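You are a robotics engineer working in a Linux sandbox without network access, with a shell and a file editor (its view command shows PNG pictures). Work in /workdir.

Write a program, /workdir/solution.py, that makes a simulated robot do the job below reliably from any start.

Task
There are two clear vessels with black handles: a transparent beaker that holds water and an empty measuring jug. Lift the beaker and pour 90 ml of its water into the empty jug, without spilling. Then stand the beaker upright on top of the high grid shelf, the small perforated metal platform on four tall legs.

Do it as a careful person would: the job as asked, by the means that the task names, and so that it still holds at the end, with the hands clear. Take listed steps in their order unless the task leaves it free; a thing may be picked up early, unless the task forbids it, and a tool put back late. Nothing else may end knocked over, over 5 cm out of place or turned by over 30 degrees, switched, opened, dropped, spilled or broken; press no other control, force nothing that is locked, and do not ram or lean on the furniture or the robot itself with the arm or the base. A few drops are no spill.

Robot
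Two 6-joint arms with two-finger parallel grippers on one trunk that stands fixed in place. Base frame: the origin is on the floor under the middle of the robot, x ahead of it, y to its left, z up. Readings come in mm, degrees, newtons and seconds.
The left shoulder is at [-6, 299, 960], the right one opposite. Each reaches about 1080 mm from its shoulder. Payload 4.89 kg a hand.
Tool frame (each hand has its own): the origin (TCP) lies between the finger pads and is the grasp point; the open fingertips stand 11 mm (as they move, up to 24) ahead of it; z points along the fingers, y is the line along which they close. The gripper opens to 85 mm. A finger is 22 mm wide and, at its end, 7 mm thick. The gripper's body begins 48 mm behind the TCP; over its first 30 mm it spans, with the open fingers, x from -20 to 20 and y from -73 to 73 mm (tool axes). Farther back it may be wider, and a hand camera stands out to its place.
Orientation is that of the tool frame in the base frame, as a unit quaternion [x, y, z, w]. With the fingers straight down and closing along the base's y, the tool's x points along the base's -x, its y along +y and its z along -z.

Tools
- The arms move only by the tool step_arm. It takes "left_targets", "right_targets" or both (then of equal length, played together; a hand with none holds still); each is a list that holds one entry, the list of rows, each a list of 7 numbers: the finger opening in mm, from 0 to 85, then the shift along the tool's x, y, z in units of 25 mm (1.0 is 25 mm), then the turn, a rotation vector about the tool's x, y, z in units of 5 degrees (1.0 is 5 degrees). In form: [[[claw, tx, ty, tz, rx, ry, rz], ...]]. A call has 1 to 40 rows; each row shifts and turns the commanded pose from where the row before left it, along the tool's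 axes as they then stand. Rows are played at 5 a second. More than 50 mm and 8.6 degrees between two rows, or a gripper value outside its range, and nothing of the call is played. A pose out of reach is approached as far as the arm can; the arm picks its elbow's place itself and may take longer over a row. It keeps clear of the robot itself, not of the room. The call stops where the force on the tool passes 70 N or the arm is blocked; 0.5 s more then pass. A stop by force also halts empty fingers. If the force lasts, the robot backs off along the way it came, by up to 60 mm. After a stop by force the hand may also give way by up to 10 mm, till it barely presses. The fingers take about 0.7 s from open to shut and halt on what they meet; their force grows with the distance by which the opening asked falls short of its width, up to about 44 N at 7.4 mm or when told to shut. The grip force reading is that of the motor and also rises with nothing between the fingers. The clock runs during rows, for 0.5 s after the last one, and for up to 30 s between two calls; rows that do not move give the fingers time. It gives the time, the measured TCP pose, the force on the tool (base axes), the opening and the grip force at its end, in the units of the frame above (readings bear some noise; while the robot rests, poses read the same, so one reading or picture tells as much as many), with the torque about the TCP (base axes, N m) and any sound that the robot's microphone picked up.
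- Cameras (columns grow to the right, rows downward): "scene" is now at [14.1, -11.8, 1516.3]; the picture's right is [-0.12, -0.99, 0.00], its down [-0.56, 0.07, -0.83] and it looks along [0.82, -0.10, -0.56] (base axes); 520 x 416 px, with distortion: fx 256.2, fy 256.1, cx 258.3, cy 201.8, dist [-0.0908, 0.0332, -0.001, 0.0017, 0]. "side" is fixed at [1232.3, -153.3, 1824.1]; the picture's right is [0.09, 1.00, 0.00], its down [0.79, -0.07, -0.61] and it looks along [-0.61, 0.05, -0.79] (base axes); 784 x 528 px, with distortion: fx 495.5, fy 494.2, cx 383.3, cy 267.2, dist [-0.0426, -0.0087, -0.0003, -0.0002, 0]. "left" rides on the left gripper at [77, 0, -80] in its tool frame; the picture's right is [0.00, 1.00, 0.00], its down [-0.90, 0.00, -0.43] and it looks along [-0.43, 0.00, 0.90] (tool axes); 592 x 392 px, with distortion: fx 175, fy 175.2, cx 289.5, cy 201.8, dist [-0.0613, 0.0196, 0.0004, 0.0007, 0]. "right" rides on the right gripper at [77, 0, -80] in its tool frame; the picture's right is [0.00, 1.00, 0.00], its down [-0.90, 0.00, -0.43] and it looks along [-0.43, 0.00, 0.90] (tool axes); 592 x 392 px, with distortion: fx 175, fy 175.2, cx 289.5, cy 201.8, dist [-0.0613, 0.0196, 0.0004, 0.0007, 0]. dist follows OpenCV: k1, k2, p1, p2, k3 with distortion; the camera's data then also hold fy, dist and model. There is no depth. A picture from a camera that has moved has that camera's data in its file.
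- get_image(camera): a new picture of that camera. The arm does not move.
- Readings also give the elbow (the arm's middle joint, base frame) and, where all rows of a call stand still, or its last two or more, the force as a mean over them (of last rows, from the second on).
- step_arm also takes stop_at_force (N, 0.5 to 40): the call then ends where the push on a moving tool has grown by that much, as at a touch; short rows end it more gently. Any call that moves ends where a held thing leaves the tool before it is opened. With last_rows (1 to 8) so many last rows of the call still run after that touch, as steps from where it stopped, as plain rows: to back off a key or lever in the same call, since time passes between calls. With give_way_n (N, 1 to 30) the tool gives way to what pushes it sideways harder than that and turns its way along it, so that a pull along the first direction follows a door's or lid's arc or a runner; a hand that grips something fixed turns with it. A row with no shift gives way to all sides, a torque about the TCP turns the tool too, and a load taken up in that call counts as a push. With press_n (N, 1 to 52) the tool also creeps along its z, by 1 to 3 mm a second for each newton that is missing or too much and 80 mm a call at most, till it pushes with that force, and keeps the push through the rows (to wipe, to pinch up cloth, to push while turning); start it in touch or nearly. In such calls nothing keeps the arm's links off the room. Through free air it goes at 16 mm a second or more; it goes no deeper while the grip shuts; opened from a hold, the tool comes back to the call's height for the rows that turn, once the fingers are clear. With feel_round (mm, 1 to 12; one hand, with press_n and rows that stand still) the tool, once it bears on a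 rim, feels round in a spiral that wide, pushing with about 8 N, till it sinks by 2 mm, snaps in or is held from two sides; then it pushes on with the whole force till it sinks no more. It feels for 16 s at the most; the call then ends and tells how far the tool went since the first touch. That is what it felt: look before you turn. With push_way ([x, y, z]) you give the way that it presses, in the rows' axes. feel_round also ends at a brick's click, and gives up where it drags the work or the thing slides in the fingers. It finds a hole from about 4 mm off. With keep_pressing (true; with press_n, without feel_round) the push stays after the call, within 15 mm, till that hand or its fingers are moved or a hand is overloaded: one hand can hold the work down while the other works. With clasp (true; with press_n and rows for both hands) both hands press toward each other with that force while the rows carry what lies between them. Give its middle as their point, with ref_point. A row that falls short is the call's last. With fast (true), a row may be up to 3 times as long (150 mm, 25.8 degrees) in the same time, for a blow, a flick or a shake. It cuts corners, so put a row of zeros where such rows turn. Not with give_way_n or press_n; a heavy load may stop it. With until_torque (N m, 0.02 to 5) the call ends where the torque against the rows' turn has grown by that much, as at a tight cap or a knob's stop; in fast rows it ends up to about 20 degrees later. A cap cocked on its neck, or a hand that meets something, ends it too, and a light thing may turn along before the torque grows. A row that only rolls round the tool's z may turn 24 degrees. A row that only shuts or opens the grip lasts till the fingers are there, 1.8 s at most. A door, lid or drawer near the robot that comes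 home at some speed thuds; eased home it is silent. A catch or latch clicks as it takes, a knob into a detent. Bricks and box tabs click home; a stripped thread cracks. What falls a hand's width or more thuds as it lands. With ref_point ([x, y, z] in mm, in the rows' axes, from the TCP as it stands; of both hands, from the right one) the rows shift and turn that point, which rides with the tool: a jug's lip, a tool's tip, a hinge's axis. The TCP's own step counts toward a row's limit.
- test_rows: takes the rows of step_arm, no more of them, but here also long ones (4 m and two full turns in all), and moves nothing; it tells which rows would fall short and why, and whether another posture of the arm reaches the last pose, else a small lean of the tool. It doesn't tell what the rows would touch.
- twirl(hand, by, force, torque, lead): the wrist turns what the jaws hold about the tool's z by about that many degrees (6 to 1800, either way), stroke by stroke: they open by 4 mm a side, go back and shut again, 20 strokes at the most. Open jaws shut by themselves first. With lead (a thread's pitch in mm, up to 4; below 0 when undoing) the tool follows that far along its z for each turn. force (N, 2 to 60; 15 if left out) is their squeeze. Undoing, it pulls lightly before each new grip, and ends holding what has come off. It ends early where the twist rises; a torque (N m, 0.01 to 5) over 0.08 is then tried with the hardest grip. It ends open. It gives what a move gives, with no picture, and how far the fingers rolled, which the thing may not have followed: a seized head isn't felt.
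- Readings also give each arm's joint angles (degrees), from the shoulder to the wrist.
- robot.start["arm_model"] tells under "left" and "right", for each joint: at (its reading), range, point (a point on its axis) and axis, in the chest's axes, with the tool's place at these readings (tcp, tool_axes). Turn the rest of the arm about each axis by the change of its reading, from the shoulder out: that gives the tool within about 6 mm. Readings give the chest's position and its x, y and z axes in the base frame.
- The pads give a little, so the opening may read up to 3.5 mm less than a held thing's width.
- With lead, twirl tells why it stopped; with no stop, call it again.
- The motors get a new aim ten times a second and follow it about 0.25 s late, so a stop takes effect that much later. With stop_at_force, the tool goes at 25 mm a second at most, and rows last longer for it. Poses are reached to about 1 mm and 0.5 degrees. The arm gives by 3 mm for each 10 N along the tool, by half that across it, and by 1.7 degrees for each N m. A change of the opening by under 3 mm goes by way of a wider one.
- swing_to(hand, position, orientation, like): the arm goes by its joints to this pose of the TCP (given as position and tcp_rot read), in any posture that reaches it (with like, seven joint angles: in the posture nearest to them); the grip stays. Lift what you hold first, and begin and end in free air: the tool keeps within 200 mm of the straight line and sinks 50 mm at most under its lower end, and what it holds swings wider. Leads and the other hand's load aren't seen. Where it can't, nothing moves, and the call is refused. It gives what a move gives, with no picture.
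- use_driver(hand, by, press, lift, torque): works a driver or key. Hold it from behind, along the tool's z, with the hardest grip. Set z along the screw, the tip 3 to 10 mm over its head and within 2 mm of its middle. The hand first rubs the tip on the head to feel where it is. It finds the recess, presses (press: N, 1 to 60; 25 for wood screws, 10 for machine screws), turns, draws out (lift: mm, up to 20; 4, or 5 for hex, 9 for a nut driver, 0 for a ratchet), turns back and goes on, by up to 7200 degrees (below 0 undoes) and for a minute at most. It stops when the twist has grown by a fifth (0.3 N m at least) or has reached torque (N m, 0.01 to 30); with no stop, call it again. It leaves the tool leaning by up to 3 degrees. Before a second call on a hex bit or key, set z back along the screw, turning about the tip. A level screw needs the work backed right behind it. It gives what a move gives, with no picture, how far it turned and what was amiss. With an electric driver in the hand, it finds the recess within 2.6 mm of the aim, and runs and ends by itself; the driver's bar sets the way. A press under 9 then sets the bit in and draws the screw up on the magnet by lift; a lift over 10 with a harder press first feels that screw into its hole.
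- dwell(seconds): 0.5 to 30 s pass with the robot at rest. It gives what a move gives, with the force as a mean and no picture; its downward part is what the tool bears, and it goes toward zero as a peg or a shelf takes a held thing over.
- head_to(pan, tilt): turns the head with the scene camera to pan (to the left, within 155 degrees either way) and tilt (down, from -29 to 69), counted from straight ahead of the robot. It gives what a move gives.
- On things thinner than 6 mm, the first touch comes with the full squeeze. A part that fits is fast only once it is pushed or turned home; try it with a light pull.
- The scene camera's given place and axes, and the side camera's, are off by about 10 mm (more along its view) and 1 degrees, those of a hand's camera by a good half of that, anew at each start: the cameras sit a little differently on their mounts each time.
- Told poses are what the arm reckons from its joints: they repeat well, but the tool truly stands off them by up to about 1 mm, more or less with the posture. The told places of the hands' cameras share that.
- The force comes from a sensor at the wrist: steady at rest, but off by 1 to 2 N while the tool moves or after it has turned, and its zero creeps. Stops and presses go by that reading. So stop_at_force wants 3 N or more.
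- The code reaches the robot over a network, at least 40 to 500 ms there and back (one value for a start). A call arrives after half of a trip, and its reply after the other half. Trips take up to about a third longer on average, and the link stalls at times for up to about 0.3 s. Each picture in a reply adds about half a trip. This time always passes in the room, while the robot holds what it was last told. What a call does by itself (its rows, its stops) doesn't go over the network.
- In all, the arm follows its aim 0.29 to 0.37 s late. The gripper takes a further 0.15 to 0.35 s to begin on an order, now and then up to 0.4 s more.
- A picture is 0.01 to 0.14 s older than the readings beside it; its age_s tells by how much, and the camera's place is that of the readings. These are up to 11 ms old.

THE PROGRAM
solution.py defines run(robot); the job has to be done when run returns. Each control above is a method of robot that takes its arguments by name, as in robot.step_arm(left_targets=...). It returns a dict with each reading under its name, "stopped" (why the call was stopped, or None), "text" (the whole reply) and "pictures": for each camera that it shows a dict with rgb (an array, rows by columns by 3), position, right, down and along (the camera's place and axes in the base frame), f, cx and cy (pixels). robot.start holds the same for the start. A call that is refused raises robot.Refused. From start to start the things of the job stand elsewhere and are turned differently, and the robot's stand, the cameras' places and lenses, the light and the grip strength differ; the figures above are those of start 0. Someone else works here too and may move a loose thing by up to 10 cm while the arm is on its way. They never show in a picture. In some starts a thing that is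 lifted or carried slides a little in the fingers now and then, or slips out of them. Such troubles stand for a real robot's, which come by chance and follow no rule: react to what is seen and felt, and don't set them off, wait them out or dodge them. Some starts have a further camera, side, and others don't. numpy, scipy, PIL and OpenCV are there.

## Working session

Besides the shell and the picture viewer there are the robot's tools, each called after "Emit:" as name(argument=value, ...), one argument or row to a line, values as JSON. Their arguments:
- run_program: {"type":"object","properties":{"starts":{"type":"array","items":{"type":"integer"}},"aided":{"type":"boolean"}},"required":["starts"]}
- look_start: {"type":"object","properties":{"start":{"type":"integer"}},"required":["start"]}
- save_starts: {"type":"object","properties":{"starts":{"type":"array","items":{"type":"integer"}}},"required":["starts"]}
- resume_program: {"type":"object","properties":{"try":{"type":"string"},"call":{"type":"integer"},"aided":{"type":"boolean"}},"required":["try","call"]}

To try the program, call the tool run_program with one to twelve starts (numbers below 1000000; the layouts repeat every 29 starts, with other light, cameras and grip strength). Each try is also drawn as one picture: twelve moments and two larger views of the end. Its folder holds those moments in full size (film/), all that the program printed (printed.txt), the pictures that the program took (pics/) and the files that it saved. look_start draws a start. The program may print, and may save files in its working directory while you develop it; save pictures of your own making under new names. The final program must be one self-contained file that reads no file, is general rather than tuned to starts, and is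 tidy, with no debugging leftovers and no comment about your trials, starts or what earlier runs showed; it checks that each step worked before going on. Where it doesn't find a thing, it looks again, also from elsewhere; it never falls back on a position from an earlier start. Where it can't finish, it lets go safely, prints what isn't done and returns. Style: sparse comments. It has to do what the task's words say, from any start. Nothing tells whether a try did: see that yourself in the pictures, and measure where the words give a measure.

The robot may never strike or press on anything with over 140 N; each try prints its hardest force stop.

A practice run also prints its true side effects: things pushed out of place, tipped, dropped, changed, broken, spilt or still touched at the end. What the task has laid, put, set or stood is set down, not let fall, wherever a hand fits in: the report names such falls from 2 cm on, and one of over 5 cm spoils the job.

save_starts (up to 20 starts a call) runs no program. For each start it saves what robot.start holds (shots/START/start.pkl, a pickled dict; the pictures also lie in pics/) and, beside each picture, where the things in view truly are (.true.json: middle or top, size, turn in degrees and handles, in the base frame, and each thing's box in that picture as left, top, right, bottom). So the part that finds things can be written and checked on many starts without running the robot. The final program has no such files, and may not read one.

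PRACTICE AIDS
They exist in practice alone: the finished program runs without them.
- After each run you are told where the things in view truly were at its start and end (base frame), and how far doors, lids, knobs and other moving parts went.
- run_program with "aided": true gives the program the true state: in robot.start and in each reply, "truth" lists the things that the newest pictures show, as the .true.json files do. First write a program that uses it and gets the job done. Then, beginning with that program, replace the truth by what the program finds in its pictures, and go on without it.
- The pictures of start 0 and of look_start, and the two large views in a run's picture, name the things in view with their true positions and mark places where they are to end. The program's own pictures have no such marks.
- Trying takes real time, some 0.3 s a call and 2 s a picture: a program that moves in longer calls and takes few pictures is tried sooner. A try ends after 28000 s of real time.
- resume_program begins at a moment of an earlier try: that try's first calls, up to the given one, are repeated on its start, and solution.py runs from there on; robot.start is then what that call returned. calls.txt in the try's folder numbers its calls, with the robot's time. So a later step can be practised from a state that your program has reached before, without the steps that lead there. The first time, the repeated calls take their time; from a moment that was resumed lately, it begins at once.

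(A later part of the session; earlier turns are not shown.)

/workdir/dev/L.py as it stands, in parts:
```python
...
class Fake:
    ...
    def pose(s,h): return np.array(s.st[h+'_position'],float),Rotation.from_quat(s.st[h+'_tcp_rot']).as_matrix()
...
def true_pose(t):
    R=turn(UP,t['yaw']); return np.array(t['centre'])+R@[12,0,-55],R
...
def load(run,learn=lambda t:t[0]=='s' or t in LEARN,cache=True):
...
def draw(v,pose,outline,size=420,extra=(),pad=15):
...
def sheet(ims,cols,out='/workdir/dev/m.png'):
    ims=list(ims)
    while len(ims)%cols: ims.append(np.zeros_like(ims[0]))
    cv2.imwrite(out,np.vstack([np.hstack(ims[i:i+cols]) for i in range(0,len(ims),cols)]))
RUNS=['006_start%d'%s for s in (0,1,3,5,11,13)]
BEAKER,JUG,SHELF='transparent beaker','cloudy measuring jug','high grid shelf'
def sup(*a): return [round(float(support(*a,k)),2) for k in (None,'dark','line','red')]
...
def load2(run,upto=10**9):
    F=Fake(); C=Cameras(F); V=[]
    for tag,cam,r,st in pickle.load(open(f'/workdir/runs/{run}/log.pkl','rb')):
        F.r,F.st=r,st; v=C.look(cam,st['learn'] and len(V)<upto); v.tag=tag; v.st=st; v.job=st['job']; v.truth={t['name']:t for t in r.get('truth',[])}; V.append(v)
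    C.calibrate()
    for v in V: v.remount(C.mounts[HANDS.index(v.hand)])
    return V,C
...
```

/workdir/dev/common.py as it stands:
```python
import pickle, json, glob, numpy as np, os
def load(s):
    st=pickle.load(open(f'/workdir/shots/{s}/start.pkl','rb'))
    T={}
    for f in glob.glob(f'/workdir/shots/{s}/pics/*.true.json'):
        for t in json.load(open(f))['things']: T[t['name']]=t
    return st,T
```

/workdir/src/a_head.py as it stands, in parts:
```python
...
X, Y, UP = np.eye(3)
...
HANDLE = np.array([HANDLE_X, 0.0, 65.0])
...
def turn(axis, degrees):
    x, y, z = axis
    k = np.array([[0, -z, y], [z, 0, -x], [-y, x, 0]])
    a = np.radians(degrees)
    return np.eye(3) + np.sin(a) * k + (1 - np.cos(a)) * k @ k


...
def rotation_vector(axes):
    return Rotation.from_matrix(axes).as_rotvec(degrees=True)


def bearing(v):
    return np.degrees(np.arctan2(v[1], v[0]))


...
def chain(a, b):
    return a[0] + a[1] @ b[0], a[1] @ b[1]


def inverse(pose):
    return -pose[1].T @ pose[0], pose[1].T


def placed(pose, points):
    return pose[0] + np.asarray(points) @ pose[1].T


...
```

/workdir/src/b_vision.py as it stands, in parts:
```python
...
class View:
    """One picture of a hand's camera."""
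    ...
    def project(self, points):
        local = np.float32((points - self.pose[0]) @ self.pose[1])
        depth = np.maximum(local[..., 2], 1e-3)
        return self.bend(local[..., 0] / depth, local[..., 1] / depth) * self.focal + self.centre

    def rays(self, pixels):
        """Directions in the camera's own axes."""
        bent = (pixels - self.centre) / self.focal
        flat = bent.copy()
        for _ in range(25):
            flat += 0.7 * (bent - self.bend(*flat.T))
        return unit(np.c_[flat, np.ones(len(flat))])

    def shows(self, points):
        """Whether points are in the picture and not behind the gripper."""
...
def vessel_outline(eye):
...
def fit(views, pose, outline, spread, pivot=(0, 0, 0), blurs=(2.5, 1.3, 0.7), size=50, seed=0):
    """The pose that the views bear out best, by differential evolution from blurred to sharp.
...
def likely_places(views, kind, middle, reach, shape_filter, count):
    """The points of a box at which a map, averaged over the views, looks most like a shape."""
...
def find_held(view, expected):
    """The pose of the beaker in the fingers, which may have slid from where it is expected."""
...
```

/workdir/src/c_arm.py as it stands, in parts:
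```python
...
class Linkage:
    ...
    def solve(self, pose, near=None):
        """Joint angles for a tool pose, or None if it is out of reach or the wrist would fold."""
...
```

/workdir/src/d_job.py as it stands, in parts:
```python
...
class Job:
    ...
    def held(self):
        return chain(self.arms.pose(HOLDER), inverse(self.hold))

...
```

View /workdir/dev/m.png

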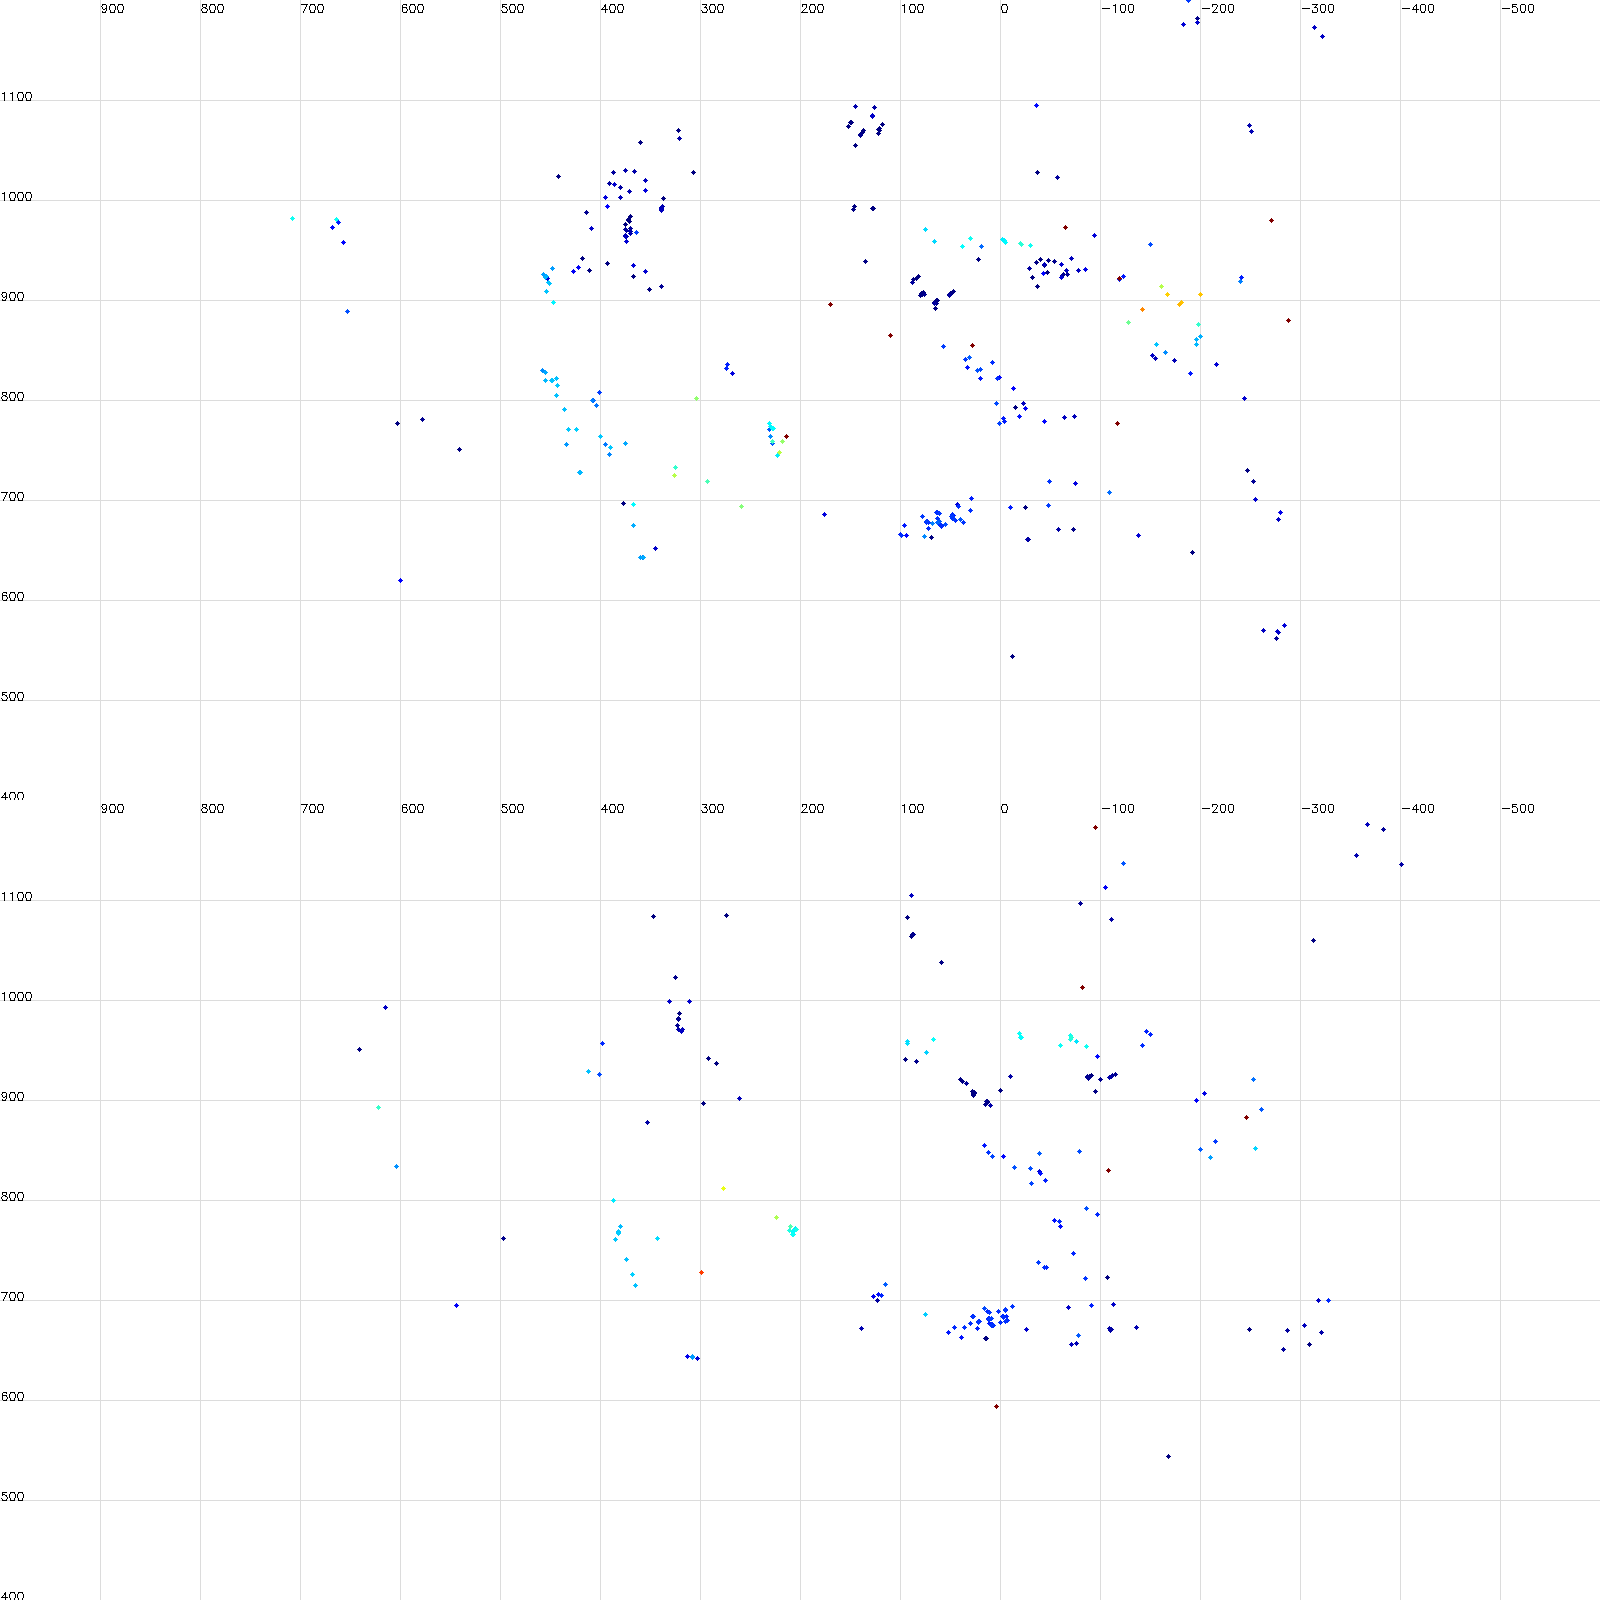

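```bash
cd /workdir/dev && cat > t1.py <<'E'
from L import *
V,C=load2('007_start3',24)
ims=[]
for i in (8,10,6,16):
    v=V[i]; print(i,v.tag,v.hand,v.pose[0])
    im=cv2.resize(np.ascontiguousarray(v.rgb[::-1,::-1,::-1]),None,fx=1.5,fy=1.5,interpolation=cv2.INTER_CUBIC); ims.append(im)
sheet(ims,2)
E
python3 t1.py
```

```text
8 8_survey left [ 609.58  376.42 1241.06]
10 10_survey left [ 504.63  332.59 1201.72]
6 6_survey left [ 742.06  290.41 1239.58]
16 16_look_closely left [ 642.97  452.09 1133.83]
```

View /workdir/dev/m.png

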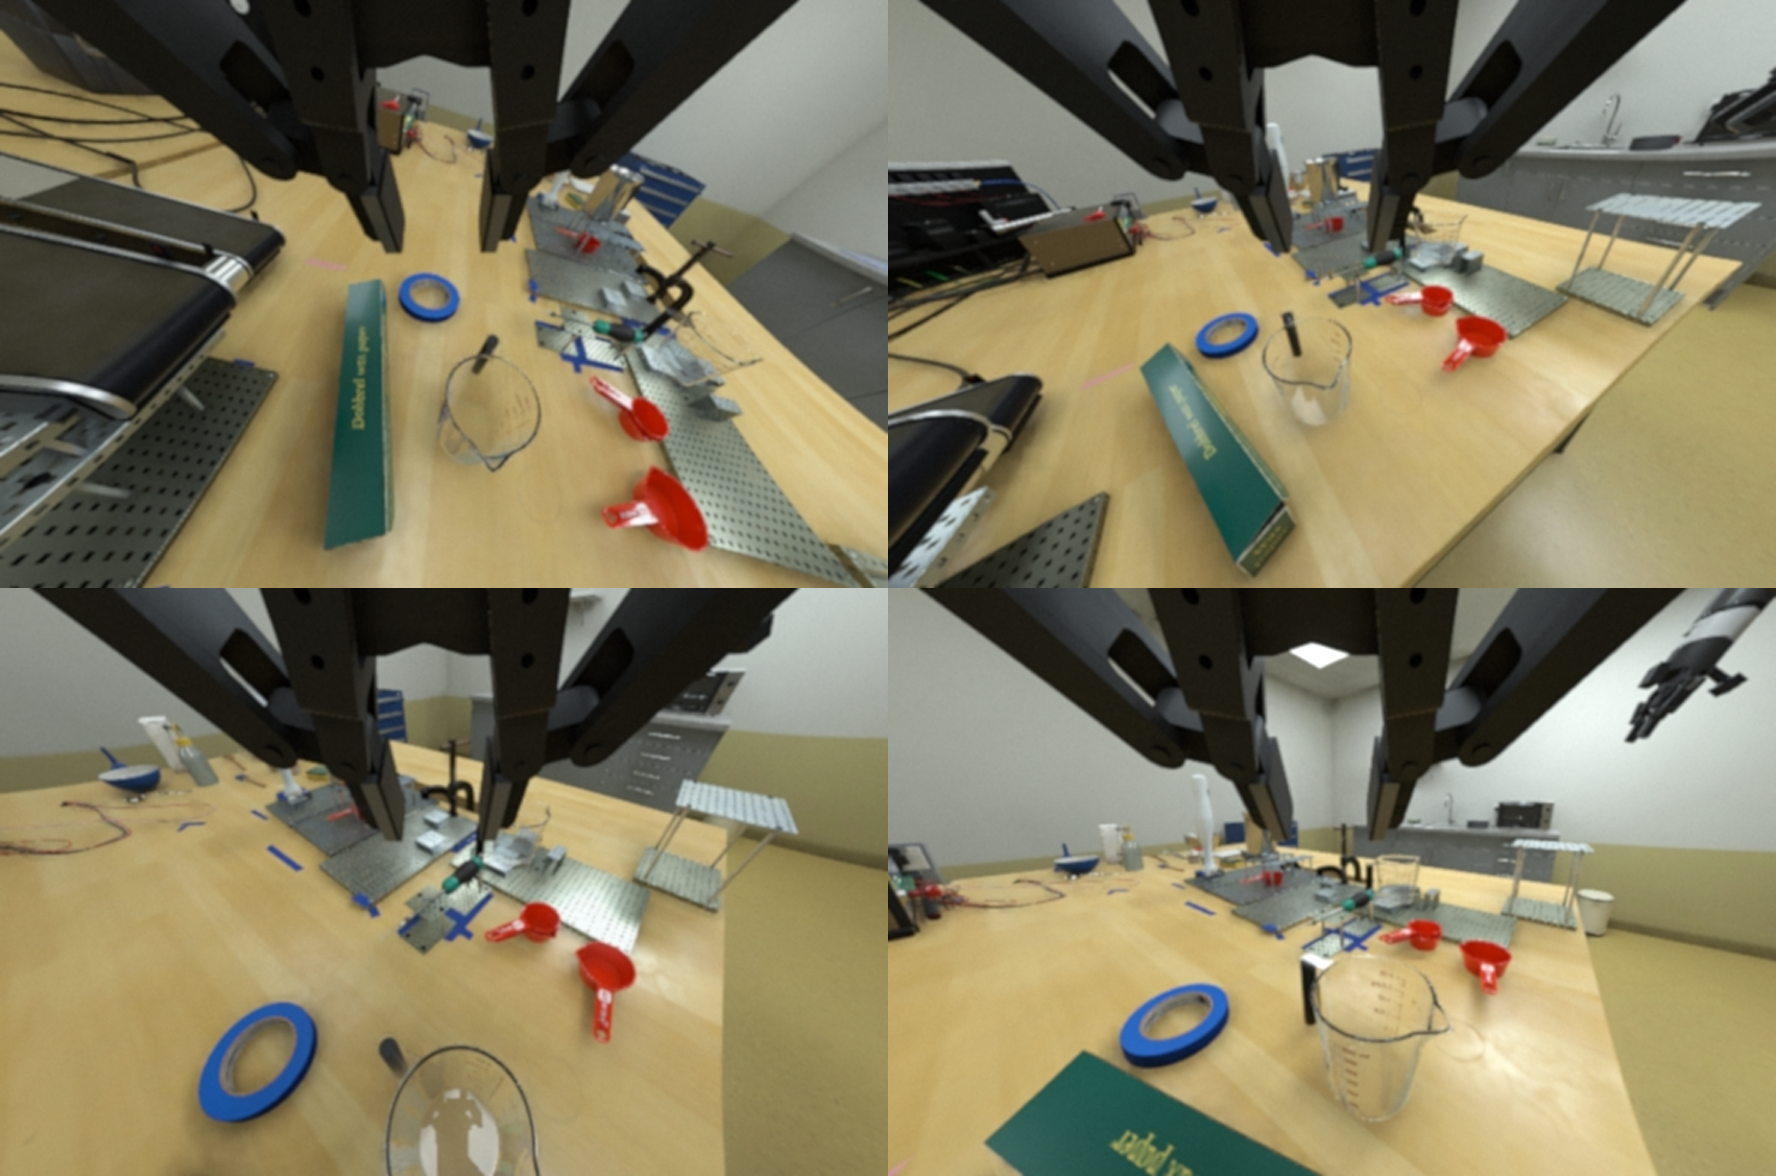

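```bash
cd /workdir/dev && cat > t1.py <<'E'
import common
from L import *
V,C=load2('007_start3',24)
st,T=common.load(3)
S=View(st['pictures']['side'],'left',None,0)
def tri(obs):
    A=np.zeros((3,3));b=np.zeros(3); R=[]
    for v,px in obs:
        d=v.pose[1]@v.rays(np.array([px],float))[0]; M=np.eye(3)-np.outer(d,d); A+=M; b+=M@v.pose[0]; R.append((M,v.pose[0]))
    p=np.linalg.solve(A,b); return p,[round(np.linalg.norm(M@(p-o)),1) for M,o in R]
fl=lambda x,y:(591-x/1.5,391-y/1.5)
print(tri([(V[8],fl(130,412)),(S,(1262/2,345/2))]))
print(tri([(V[8],fl(232,295)),(S,(1342/2,388/2))]))
# rays of other things from the side camera at heights
for px in ((1385,228),(1335,215),(1480,265),(1388,325),(1245,297),(1210,318),(1520,167)):
    d=S.pose[1]@S.rays(np.array([px],float)/2)[0]
    print(px,[ (S.pose[0]+d*(z-S.pose[0][2])/d[2]).round() for z in (980,1020,1060)])
E
python3 t1.py
```

```text
(array([ 655.44,  545.  , 1025.69]), [np.float64(4.4), np.float64(4.4)])
(array([ 752.88,  547.36, 1027.96]), [np.float64(3.1), np.float64(3.1)])
(1385, 228) [array([565., 991., 980.]), array([ 597.,  908., 1020.]), array([ 630.,  825., 1060.])]
(1335, 215) [array([504., 972., 980.]), array([ 540.,  890., 1020.]), array([ 576.,  808., 1060.])]
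(1480, 265) [array([690., 995., 980.]), array([ 716.,  912., 1020.]), array([ 742.,  829., 1060.])]
(1388, 325) [array([690., 773., 980.]), array([ 716.,  702., 1020.]), array([ 742.,  631., 1060.])]
(1245, 297) [array([550., 698., 980.]), array([ 584.,  631., 1020.]), array([ 617.,  564., 1060.])]
(1210, 318) [array([552., 627., 980.]), array([ 585.,  564., 1020.]), array([ 619.,  500., 1060.])]
(1520, 167) [array([ 590., 1319.,  980.]), array([ 621., 1218., 1020.]), array([ 653., 1118., 1060.])]
```

```bash
cd /workdir/dev && cat > t1.py <<'E'
import common
from L import *
ims=[]
for run,i0 in (('007_start13',26),('007_start13',36),('007_start3',12),('007_start3',30)):
    V,C=load2(run,24)
    W=V[i0:i0+4]; tp=true_pose(W[0].truth[JUG])
    p=fit(W,tp,vessel_outline,(3,3,3,0,0,3))
    print(run,i0,sup(W,p,vessel_outline),[sup([v],p,vessel_outline) for v in W])
    def rod(volume): return ndimage.uniform_filter(volume, (1, 1, 7)) - ndimage.uniform_filter(volume, (7, 7, 7))
    print(likely_places(W,'slim',tp[0]+65*UP,(200,200,90),rod,8)-placed(tp,HANDLE))
    ims+=[draw(v,p,lambda e:[(k,e_,P,n,w*0) for k,e_,P,n,w in vessel_outline(e)],380,pad=30) for v in W]
sheet(ims,4)
for s in range(29):
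    st,T=common.load(s); off=T[BEAKER]['centre'][1]+131; p=true_pose(T[JUG])[0]; print(s,off,p[0].round(),(p[1]-off).round(),T[JUG]['yaw'],end=' | ')
E
python3 t1.py
```

```text
007_start13 26 [0.14, 0.29, 0.25, 0.07] [[0.13, 0.26, 0.25, 0.04], [0.15, 0.15, 0.23, 0.11], [0.11, 0.32, 0.1, 0.05], [0.14, 0.23, 0.29, 0.07]]
[[  -9.23  -17.31    6.  ]
 [ -44.23  -80.31   78.  ]
 [ 179.77 -164.31  -90.  ]
 [  67.77 -276.31   78.  ]
 [-114.23   94.69   66.  ]
 [ -44.23 -136.31   78.  ]
 [-191.23  -73.31   78.  ]
 [  60.77   94.69  -90.  ]]
007_start13 36 [0.15, 0.28, 0.29, 0.08] [[0.12, 0.18, 0.24, 0.05], [0.17, 0.3, 0.23, 0.12], [0.14, 0.27, 0.18, 0.08], [0.15, 0.18, 0.35, 0.06]]
[[   4.77   10.69   -6.  ]
 [  32.77   31.69  -90.  ]
 [-198.23  -38.31   78.  ]
 [-184.23   66.69  -30.  ]
 [ -79.23  -59.31   66.  ]
 [-156.23   52.69   78.  ]
 [ -51.23 -115.31   78.  ]
 [ -72.23  -87.31   78.  ]]
007_start3 12 [0.14, 0.31, 0.33, 0.04] [[0.13, 0.27, 0.35, 0.01], [0.11, 0.2, 0.19, 0.06], [0.11, 0.31, 0.24, 0.02], [0.2, 0.28, 0.4, 0.06]]
[[ -12.5    3.     6. ]
 [ -61.5   17.    78. ]
 [ 113.5  143.   -90. ]
 [  57.5 -200.    66. ]
 [-103.5   -4.    78. ]
 [ -61.5  108.    78. ]
 [  22.5 -165.    78. ]
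 [ -19.5   66.   -90. ]]
007_start3 30 [0.18, 0.35, 0.19, 0.15] [[0.12, 0.27, 0.02, 0.1], [0.13, 0.24, 0.19, 0.07], [0.26, 0.39, 0.27, 0.21], [0.18, 0.25, 0.17, 0.16]]
[[   1.5    3.    -6. ]
 [  29.5   31.   -90. ]
 [ -54.5  -81.    78. ]
 [ -40.5  -32.    78. ]
 [-117.5  -53.    78. ]
 [-236.5  -18.    78. ]
 [  92.5 -186.    30. ]
 [  85.5   45.   -78. ]]
0 -50.0 718.0 253.0 79.0 | 1 50.0 655.0 250.0 111.0 | 2 50.0 636.0 242.0 67.0 | 3 0.0 750.0 274.0 180.0 | 4 50.0 716.0 230.0 -156.0 | 5 -50.0 696.0 227.0 -124.0 | 6 0.0 771.0 221.0 -125.0 | 7 50.0 703.0 277.0 2.0 | 8 0.0 737.0 232.0 -76.0 | 9 0.0 745.0 232.0 -115.0 | 10 0.0 624.0 241.0 0.0 | 11 -50.0 682.0 196.0 5.0 | 12 0.0 750.0 241.0 172.0 | 13 0.0 788.0 219.0 -103.0 | 14 0.0 740.0 260.0 10.0 | 15 -50.0 691.0 208.0 -3.0 | 16 50.0 666.0 222.0 -90.0 | 17 -50.0 604.0 211.0 -89.0 | 18 -50.0 698.0 214.0 -156.0 | 19 0.0 763.0 231.0 -71.0 | 20 0.0 748.0 264.0 -6.0 | 21 0.0 719.0 222.0 -75.0 | 22 0.0 773.0 235.0 -45.0 | 23 -50.0 764.0 232.0 -50.0 | 24 50.0 789.0 219.0 -100.0 | 25 0.0 758.0 223.0 -169.0 | 26 0.0 685.0 222.0 178.0 | 27 0.0 724.0 278.0 -5.0 | 28 0.0 592.0 236.0 -98.0 | 
```

View /workdir/dev/m.png

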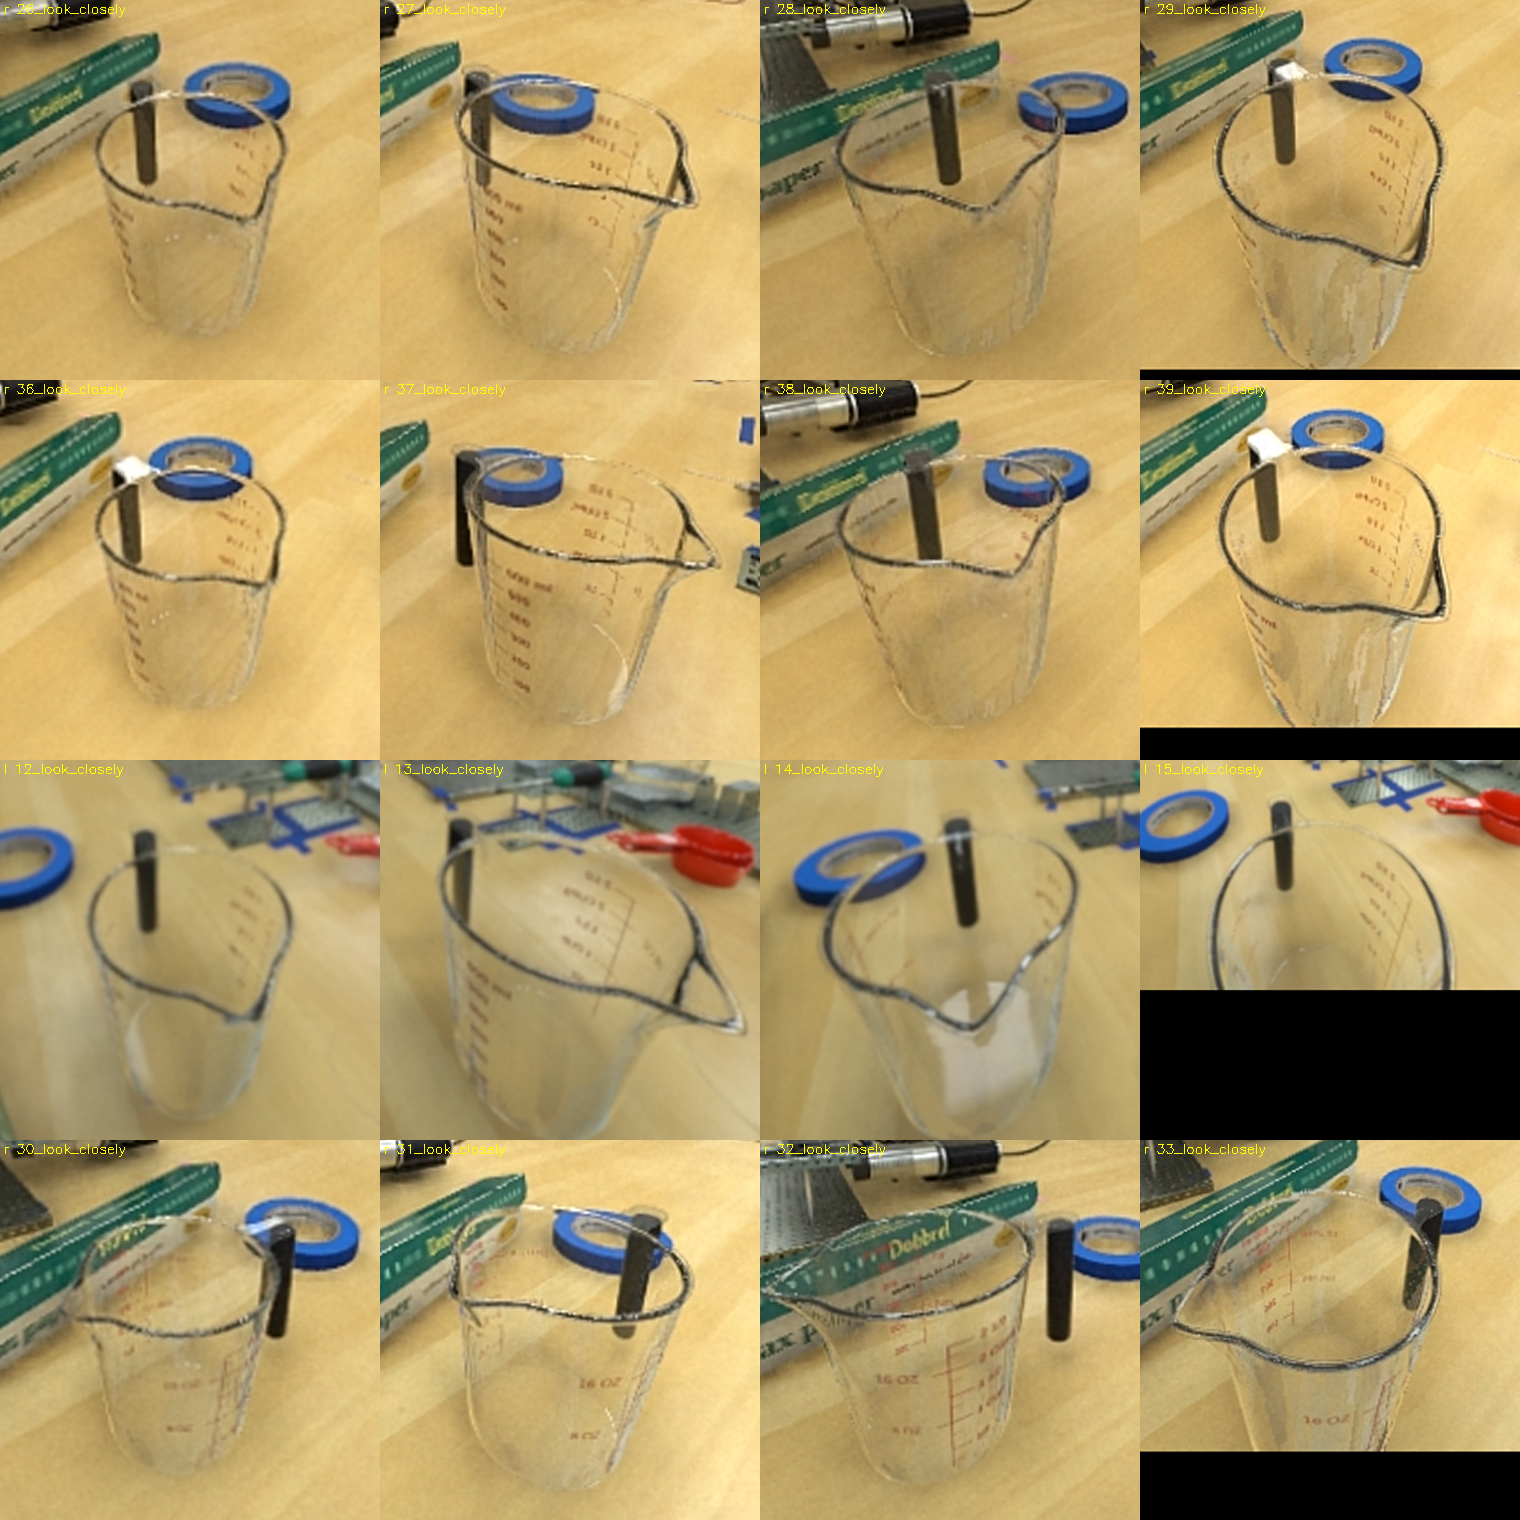

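```bash
cd /workdir/dev && cat > t1.py <<'E'
import common
from L import *
ims=[]
for run,idx in (('007_start3',(27,39,47,59)),('007_start13',(45,62))):
    V,C=load2(run,24)
    for i in idx:
        v=V[i]; hold=V[i+1].job['hold']; p=chain(v.tool,inverse(hold))
        p=fit([v],p,vessel_outline,[2]*6,HANDLE)
        print(run,i,sup([v],p,vessel_outline))
        im=cv2.resize(np.ascontiguousarray(v.rgb[::-1,::-1,::-1]),None,fx=1.5,fy=1.5,interpolation=cv2.INTER_CUBIC)
        for s in vessel_outline(placed(inverse(p),v.pose[0])):
            W=placed(p,s[2][s[4]>0])
            if len(W):
              for q in v.project(W)[v.shows(W)]: cv2.circle(im,(int((591.5-q[0])*1.5),int((391.5-q[1])*1.5)),1,(255,255,0),-1)
        ims.append(im)
sheet(ims,2)
E
python3 t1.py
```

```text
007_start3 27 [0.16, 0.3, 0.0, 0.12]
007_start3 39 [0.13, 0.34, 0.0, 0.08]
007_start3 47 [0.14, 0.34, 0.0, 0.09]
007_start3 59 [0.14, 0.35, 0.0, 0.08]
007_start13 45 [0.17, 0.26, 0.0, 0.14]
007_start13 62 [0.16, 0.24, 0.0, 0.14]
```

View /workdir/dev/m.png

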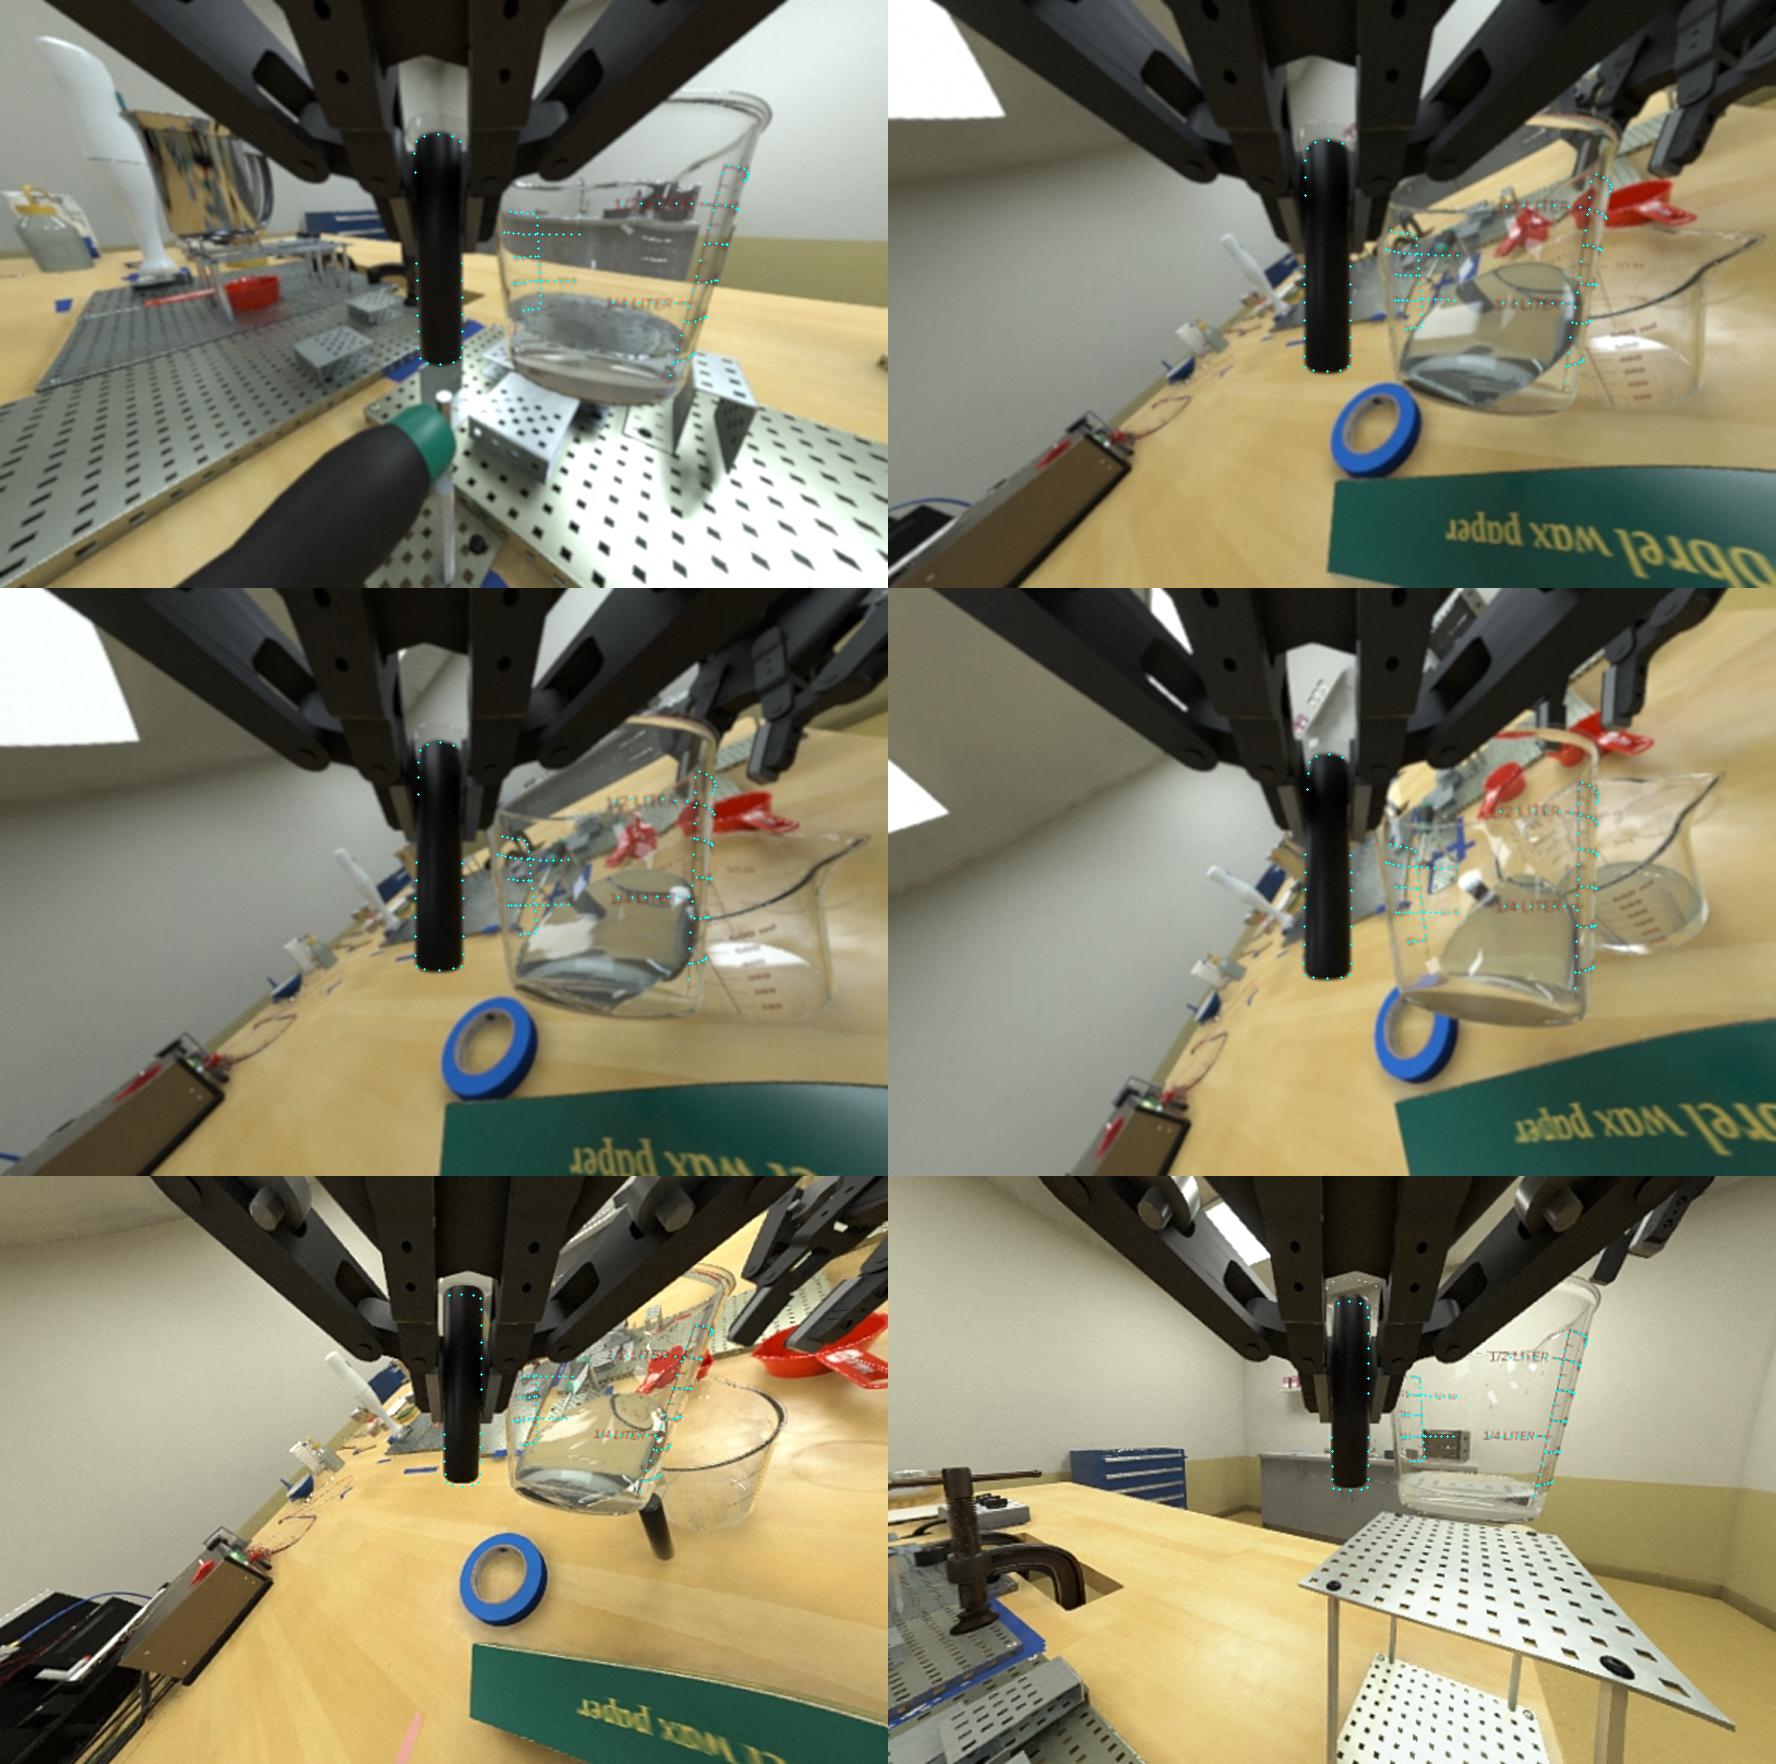

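```bash
cd /workdir/dev && cat > t1.py <<'E'
import common
from L import *
D=[]
for run in ('007_start0','007_start3','007_start13'):
    V,C=load2(run,24)
    h0=None
    for i,v in enumerate(V[:-1]):
        if 'check_hold' not in v.tag or V[i+1].job['hold'] is None: continue
        if h0 is None: h0=v.job['hold']
        p=fit([v],chain(v.tool,inverse(V[i+1].job['hold'])),vessel_outline,[4,4,4,2,2,2],HANDLE,(1.3,.7,.7),100)
        D.append((run,v,p,h0))
for run in RUNS:
    V,C=load(run)
    W=[v for v in V if v.hand=='left' and v.width<20]
    print(run,[v.tag for v in W])
    hold=chain(inverse(true_pose(W[0].truth[BEAKER])),W[0].tool); h0=hold
    for v in W:
        p,c=find_held(v,chain(v.tool,inverse(hold))); hold=chain(inverse(p),v.tool); D.append((run,v,p,h0))
out=[]
for run,v,p,h0 in D:
    n=chain(v.tool,inverse(h0)); G=turn(UP,bearing(h0[1][:,2]))
    d=G.T@(placed(inverse(n),placed(p,HANDLE))-HANDLE); r=G.T@rotation_vector(n[1].T@p[1])
    e=placed(p,[-12,0,55])-v.truth[BEAKER]['centre']
    print(run[-8:],v.tag[:6],d.round(1),r.round(1),sup([v],p,vessel_outline),np.linalg.norm(e).round(1))
    for k in ('evidence','features'): v.__dict__.pop(k,None)
    v.maps={}; out.append((run,v.__dict__,p))
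pickle.dump(out,open('cache/held.pkl','wb'))
E
python3 t1.py | awk 'NR%3==0'
```

```text
006_start3 ['held', 'lift', 'lift2', 'lift3', 'over', 'over2', 't44', 'p58', 'p62', 'p64.5', 'p65.5', 'up0', 'up1', 'above', 'down']
006_start13 ['held', 'lift', 'lift2', 'lift3', 'over', 'over2', 't44', 'p58', 'p62', 'p64.5', 'p65.5', 'up0', 'up1', 'above', 'down']
7_start0 25_che [ 0.6 -0.4  1.1] [ 0.1 -0.1 -0.4] [0.2, 0.31, 0.0, 0.17] 2.6
7_start0 35_che [ 0.8 -0.2  1.9] [ 0.5  0.3 -0.5] [0.19, 0.35, 0.0, 0.15] 2.7
7_start0 41_che [0.9 0.1 1.8] [ 0.6  0.3 -0.5] [0.19, 0.38, 0.0, 0.14] 2.4
7_start0 47_che [ 0.7 -0.3  1.9] [ 0.4  0.5 -0.3] [0.2, 0.38, 0.0, 0.16] 2.8
7_start0 55_che [ 1.  -0.1  1.4] [ 0.   0.3 -0.9] [0.2, 0.21, 0.0, 0.19] 2.6
7_start3 28_che [ -5.    0.9 -14.7] [-0.6 13.3 -2.6] [0.16, 0.27, 0.0, 0.13] 0.4
7_start3 37_che [ -5.4   0.2 -14.7] [-0.  17.8 -1.3] [0.19, 0.32, 0.0, 0.15] 1.2
7_start3 43_che [ -5.1  -0.2 -15.4] [ 0.3 20.1 -1.5] [0.14, 0.35, 0.0, 0.08] 1.0
7_start3 49_che [ -5.9   0.4 -17.8] [-0.3 24.6 -1.6] [0.13, 0.36, 0.0, 0.08] 1.0
7_start3 55_che [ -4.8  -0.1 -21.6] [-0.1 25.8 -1.8] [0.14, 0.35, 0.0, 0.09] 2.0
_start13 23_che [0.7 0.4 1. ] [ 0.2  0.5 -0.7] [0.22, 0.34, 0.0, 0.18] 1.1
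_start13 30_che [1.3 0.3 0.2] [-0.1  2.  -0.6] [0.22, 0.31, 0.0, 0.18] 1.3
_start13 43_che [0.8 0.8 0.3] [-0.2  2.1 -0.7] [0.21, 0.37, 0.0, 0.16] 1.4
_start13 49_che [1.4 0.4 0.2] [-0.   2.2 -0.8] [0.2, 0.37, 0.0, 0.15] 1.0
_start13 55_che [1.3 0.5 1. ] [ 0.2  2.7 -0.7] [0.21, 0.36, 0.0, 0.17] 0.9
_start13 62_che [ 3.6  0.6 -2. ] [ 0.1 10.9 -0.4] [0.18, 0.31, 0.0, 0.14] 1.2
6_start0 lift2 [ 3.  -0.6  1.7] [ 0.2  0.2 -1.8] [0.21, 0.24, 0.0, 0.19] 2.7
6_start0 over2 [ 3.2 -0.7  2.1] [ 0.5  0.  -1.8] [0.23, 0.37, 0.0, 0.19] 2.7
6_start0 p62 [ 3.4 -1.   2.4] [ 0.7  0.2 -1.7] [0.22, 0.32, 0.0, 0.18] 1.9
6_start0 up0 [ 3.  -0.9  2. ] [ 0.4  0.3 -1.8] [0.23, 0.38, 0.0, 0.19] 2.7
6_start0 down [ 3.3 -0.8  1.9] [ 0.3  0.1 -1.8] [0.2, 0.31, 0.0, 0.17] 2.9
6_start1 lift2 [ 2.4 -0.6  0.2] [ 0.2 -0.2 -1.4] [0.25, 0.34, 0.0, 0.22] 1.1
6_start1 over2 [ 2.3 -0.5  0.9] [ 0.6  0.4 -1.5] [0.26, 0.41, 0.0, 0.21] 1.3
6_start1 p62 [ 2.4 -0.6  0.8] [ 0.3  0.5 -1.5] [0.22, 0.37, 0.0, 0.18] 2.2
6_start1 up0 [ 2.5 -0.5  0.4] [ 0.5  0.3 -1.5] [0.26, 0.42, 0.0, 0.2] 1.2
6_start1 down [ 2.4 -0.9  0.2] [ 0.5  0.3 -1.5] [0.25, 0.36, 0.0, 0.22] 1.5
6_start3 lift2 [ -0.1  -0.6 -17.8] [ -1.5  11.2 -15.7] [0.22, 0.27, 0.0, 0.2] 2.0
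6_start3 over2 [ -0.   -0.9 -18. ] [ -0.8  10.6 -13.6] [0.2, 0.3, 0.0, 0.17] 1.5
6_start3 p62 [  4.3  -1.4 -25.2] [ -0.9  10.7 -15. ] [0.23, 0.31, 0.0, 0.2] 1.7
6_start3 up0 [  3.4  -1.2 -28.1] [ -1.9  14.4 -15.8] [0.22, 0.37, 0.0, 0.17] 1.9
6_start3 down [  3.4  -1.5 -28.9] [ -4.2  15.  -22.4] [0.26, 0.27, 0.0, 0.25] 1.5
6_start5 lift2 [ 3.4 -0.9 -0.4] [ 0.4  4.3 -1.2] [0.21, 0.35, 0.0, 0.17] 1.6
6_start5 over2 [ 3.3 -1.1  0.1] [ 0.6  4.6 -1.1] [0.19, 0.41, 0.0, 0.13] 1.8
6_start5 p62 [ 2.9 -0.9  0. ] [ 0.5  4.3 -1.1] [0.18, 0.37, 0.0, 0.12] 1.2
6_start5 up0 [ 3.7 -1.4 -0.2] [ 0.4  4.2 -1.1] [0.2, 0.43, 0.0, 0.13] 2.1
6_start5 down [ 3.9 -0.8 -0.7] [ 0.3  4.2 -1.1] [0.21, 0.35, 0.0, 0.17] 1.2
_start11 lift2 [2.8 0.8 0.9] [ 0.4  0.3 -1.9] [0.17, 0.27, 0.0, 0.14] 0.6
_start11 over2 [2.9 0.8 1.2] [ 0.2  0.3 -1.6] [0.17, 0.3, 0.0, 0.13] 1.1
_start11 p62 [2.6 0.1 0.8] [ 0.2  0.4 -1.8] [0.22, 0.36, 0.0, 0.17] 0.6
_start11 up0 [2.7 0.2 1.3] [ 0.4  0.5 -1.5] [0.18, 0.33, 0.0, 0.13] 0.2
_start11 down [1.9 0.7 0.5] [ 0.3  0.4 -1.5] [0.18, 0.31, 0.0, 0.13] 0.7
_start13 lift2 [ -0.6   0.7 -18.4] [ 0.1  3.5 -0.1] [0.23, 0.34, 0.0, 0.2] 0.9
_start13 over2 [ -0.9   0.3 -18.4] [0.2 3.4 0.1] [0.22, 0.45, 0.0, 0.15] 0.8
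_start13 p62 [ -0.    0.3 -17.7] [0.1 1.8 0.1] [0.23, 0.45, 0.0, 0.17] 1.0
_start13 up0 [ -0.1   0.2 -18.5] [-0.1  1.5  0.1] [0.2, 0.44, 0.0, 0.14] 0.4
_start13 down [  0.1   0.2 -18.7] [-0.4  1.4  0. ] [0.22, 0.38, 0.0, 0.17] 1.0
```

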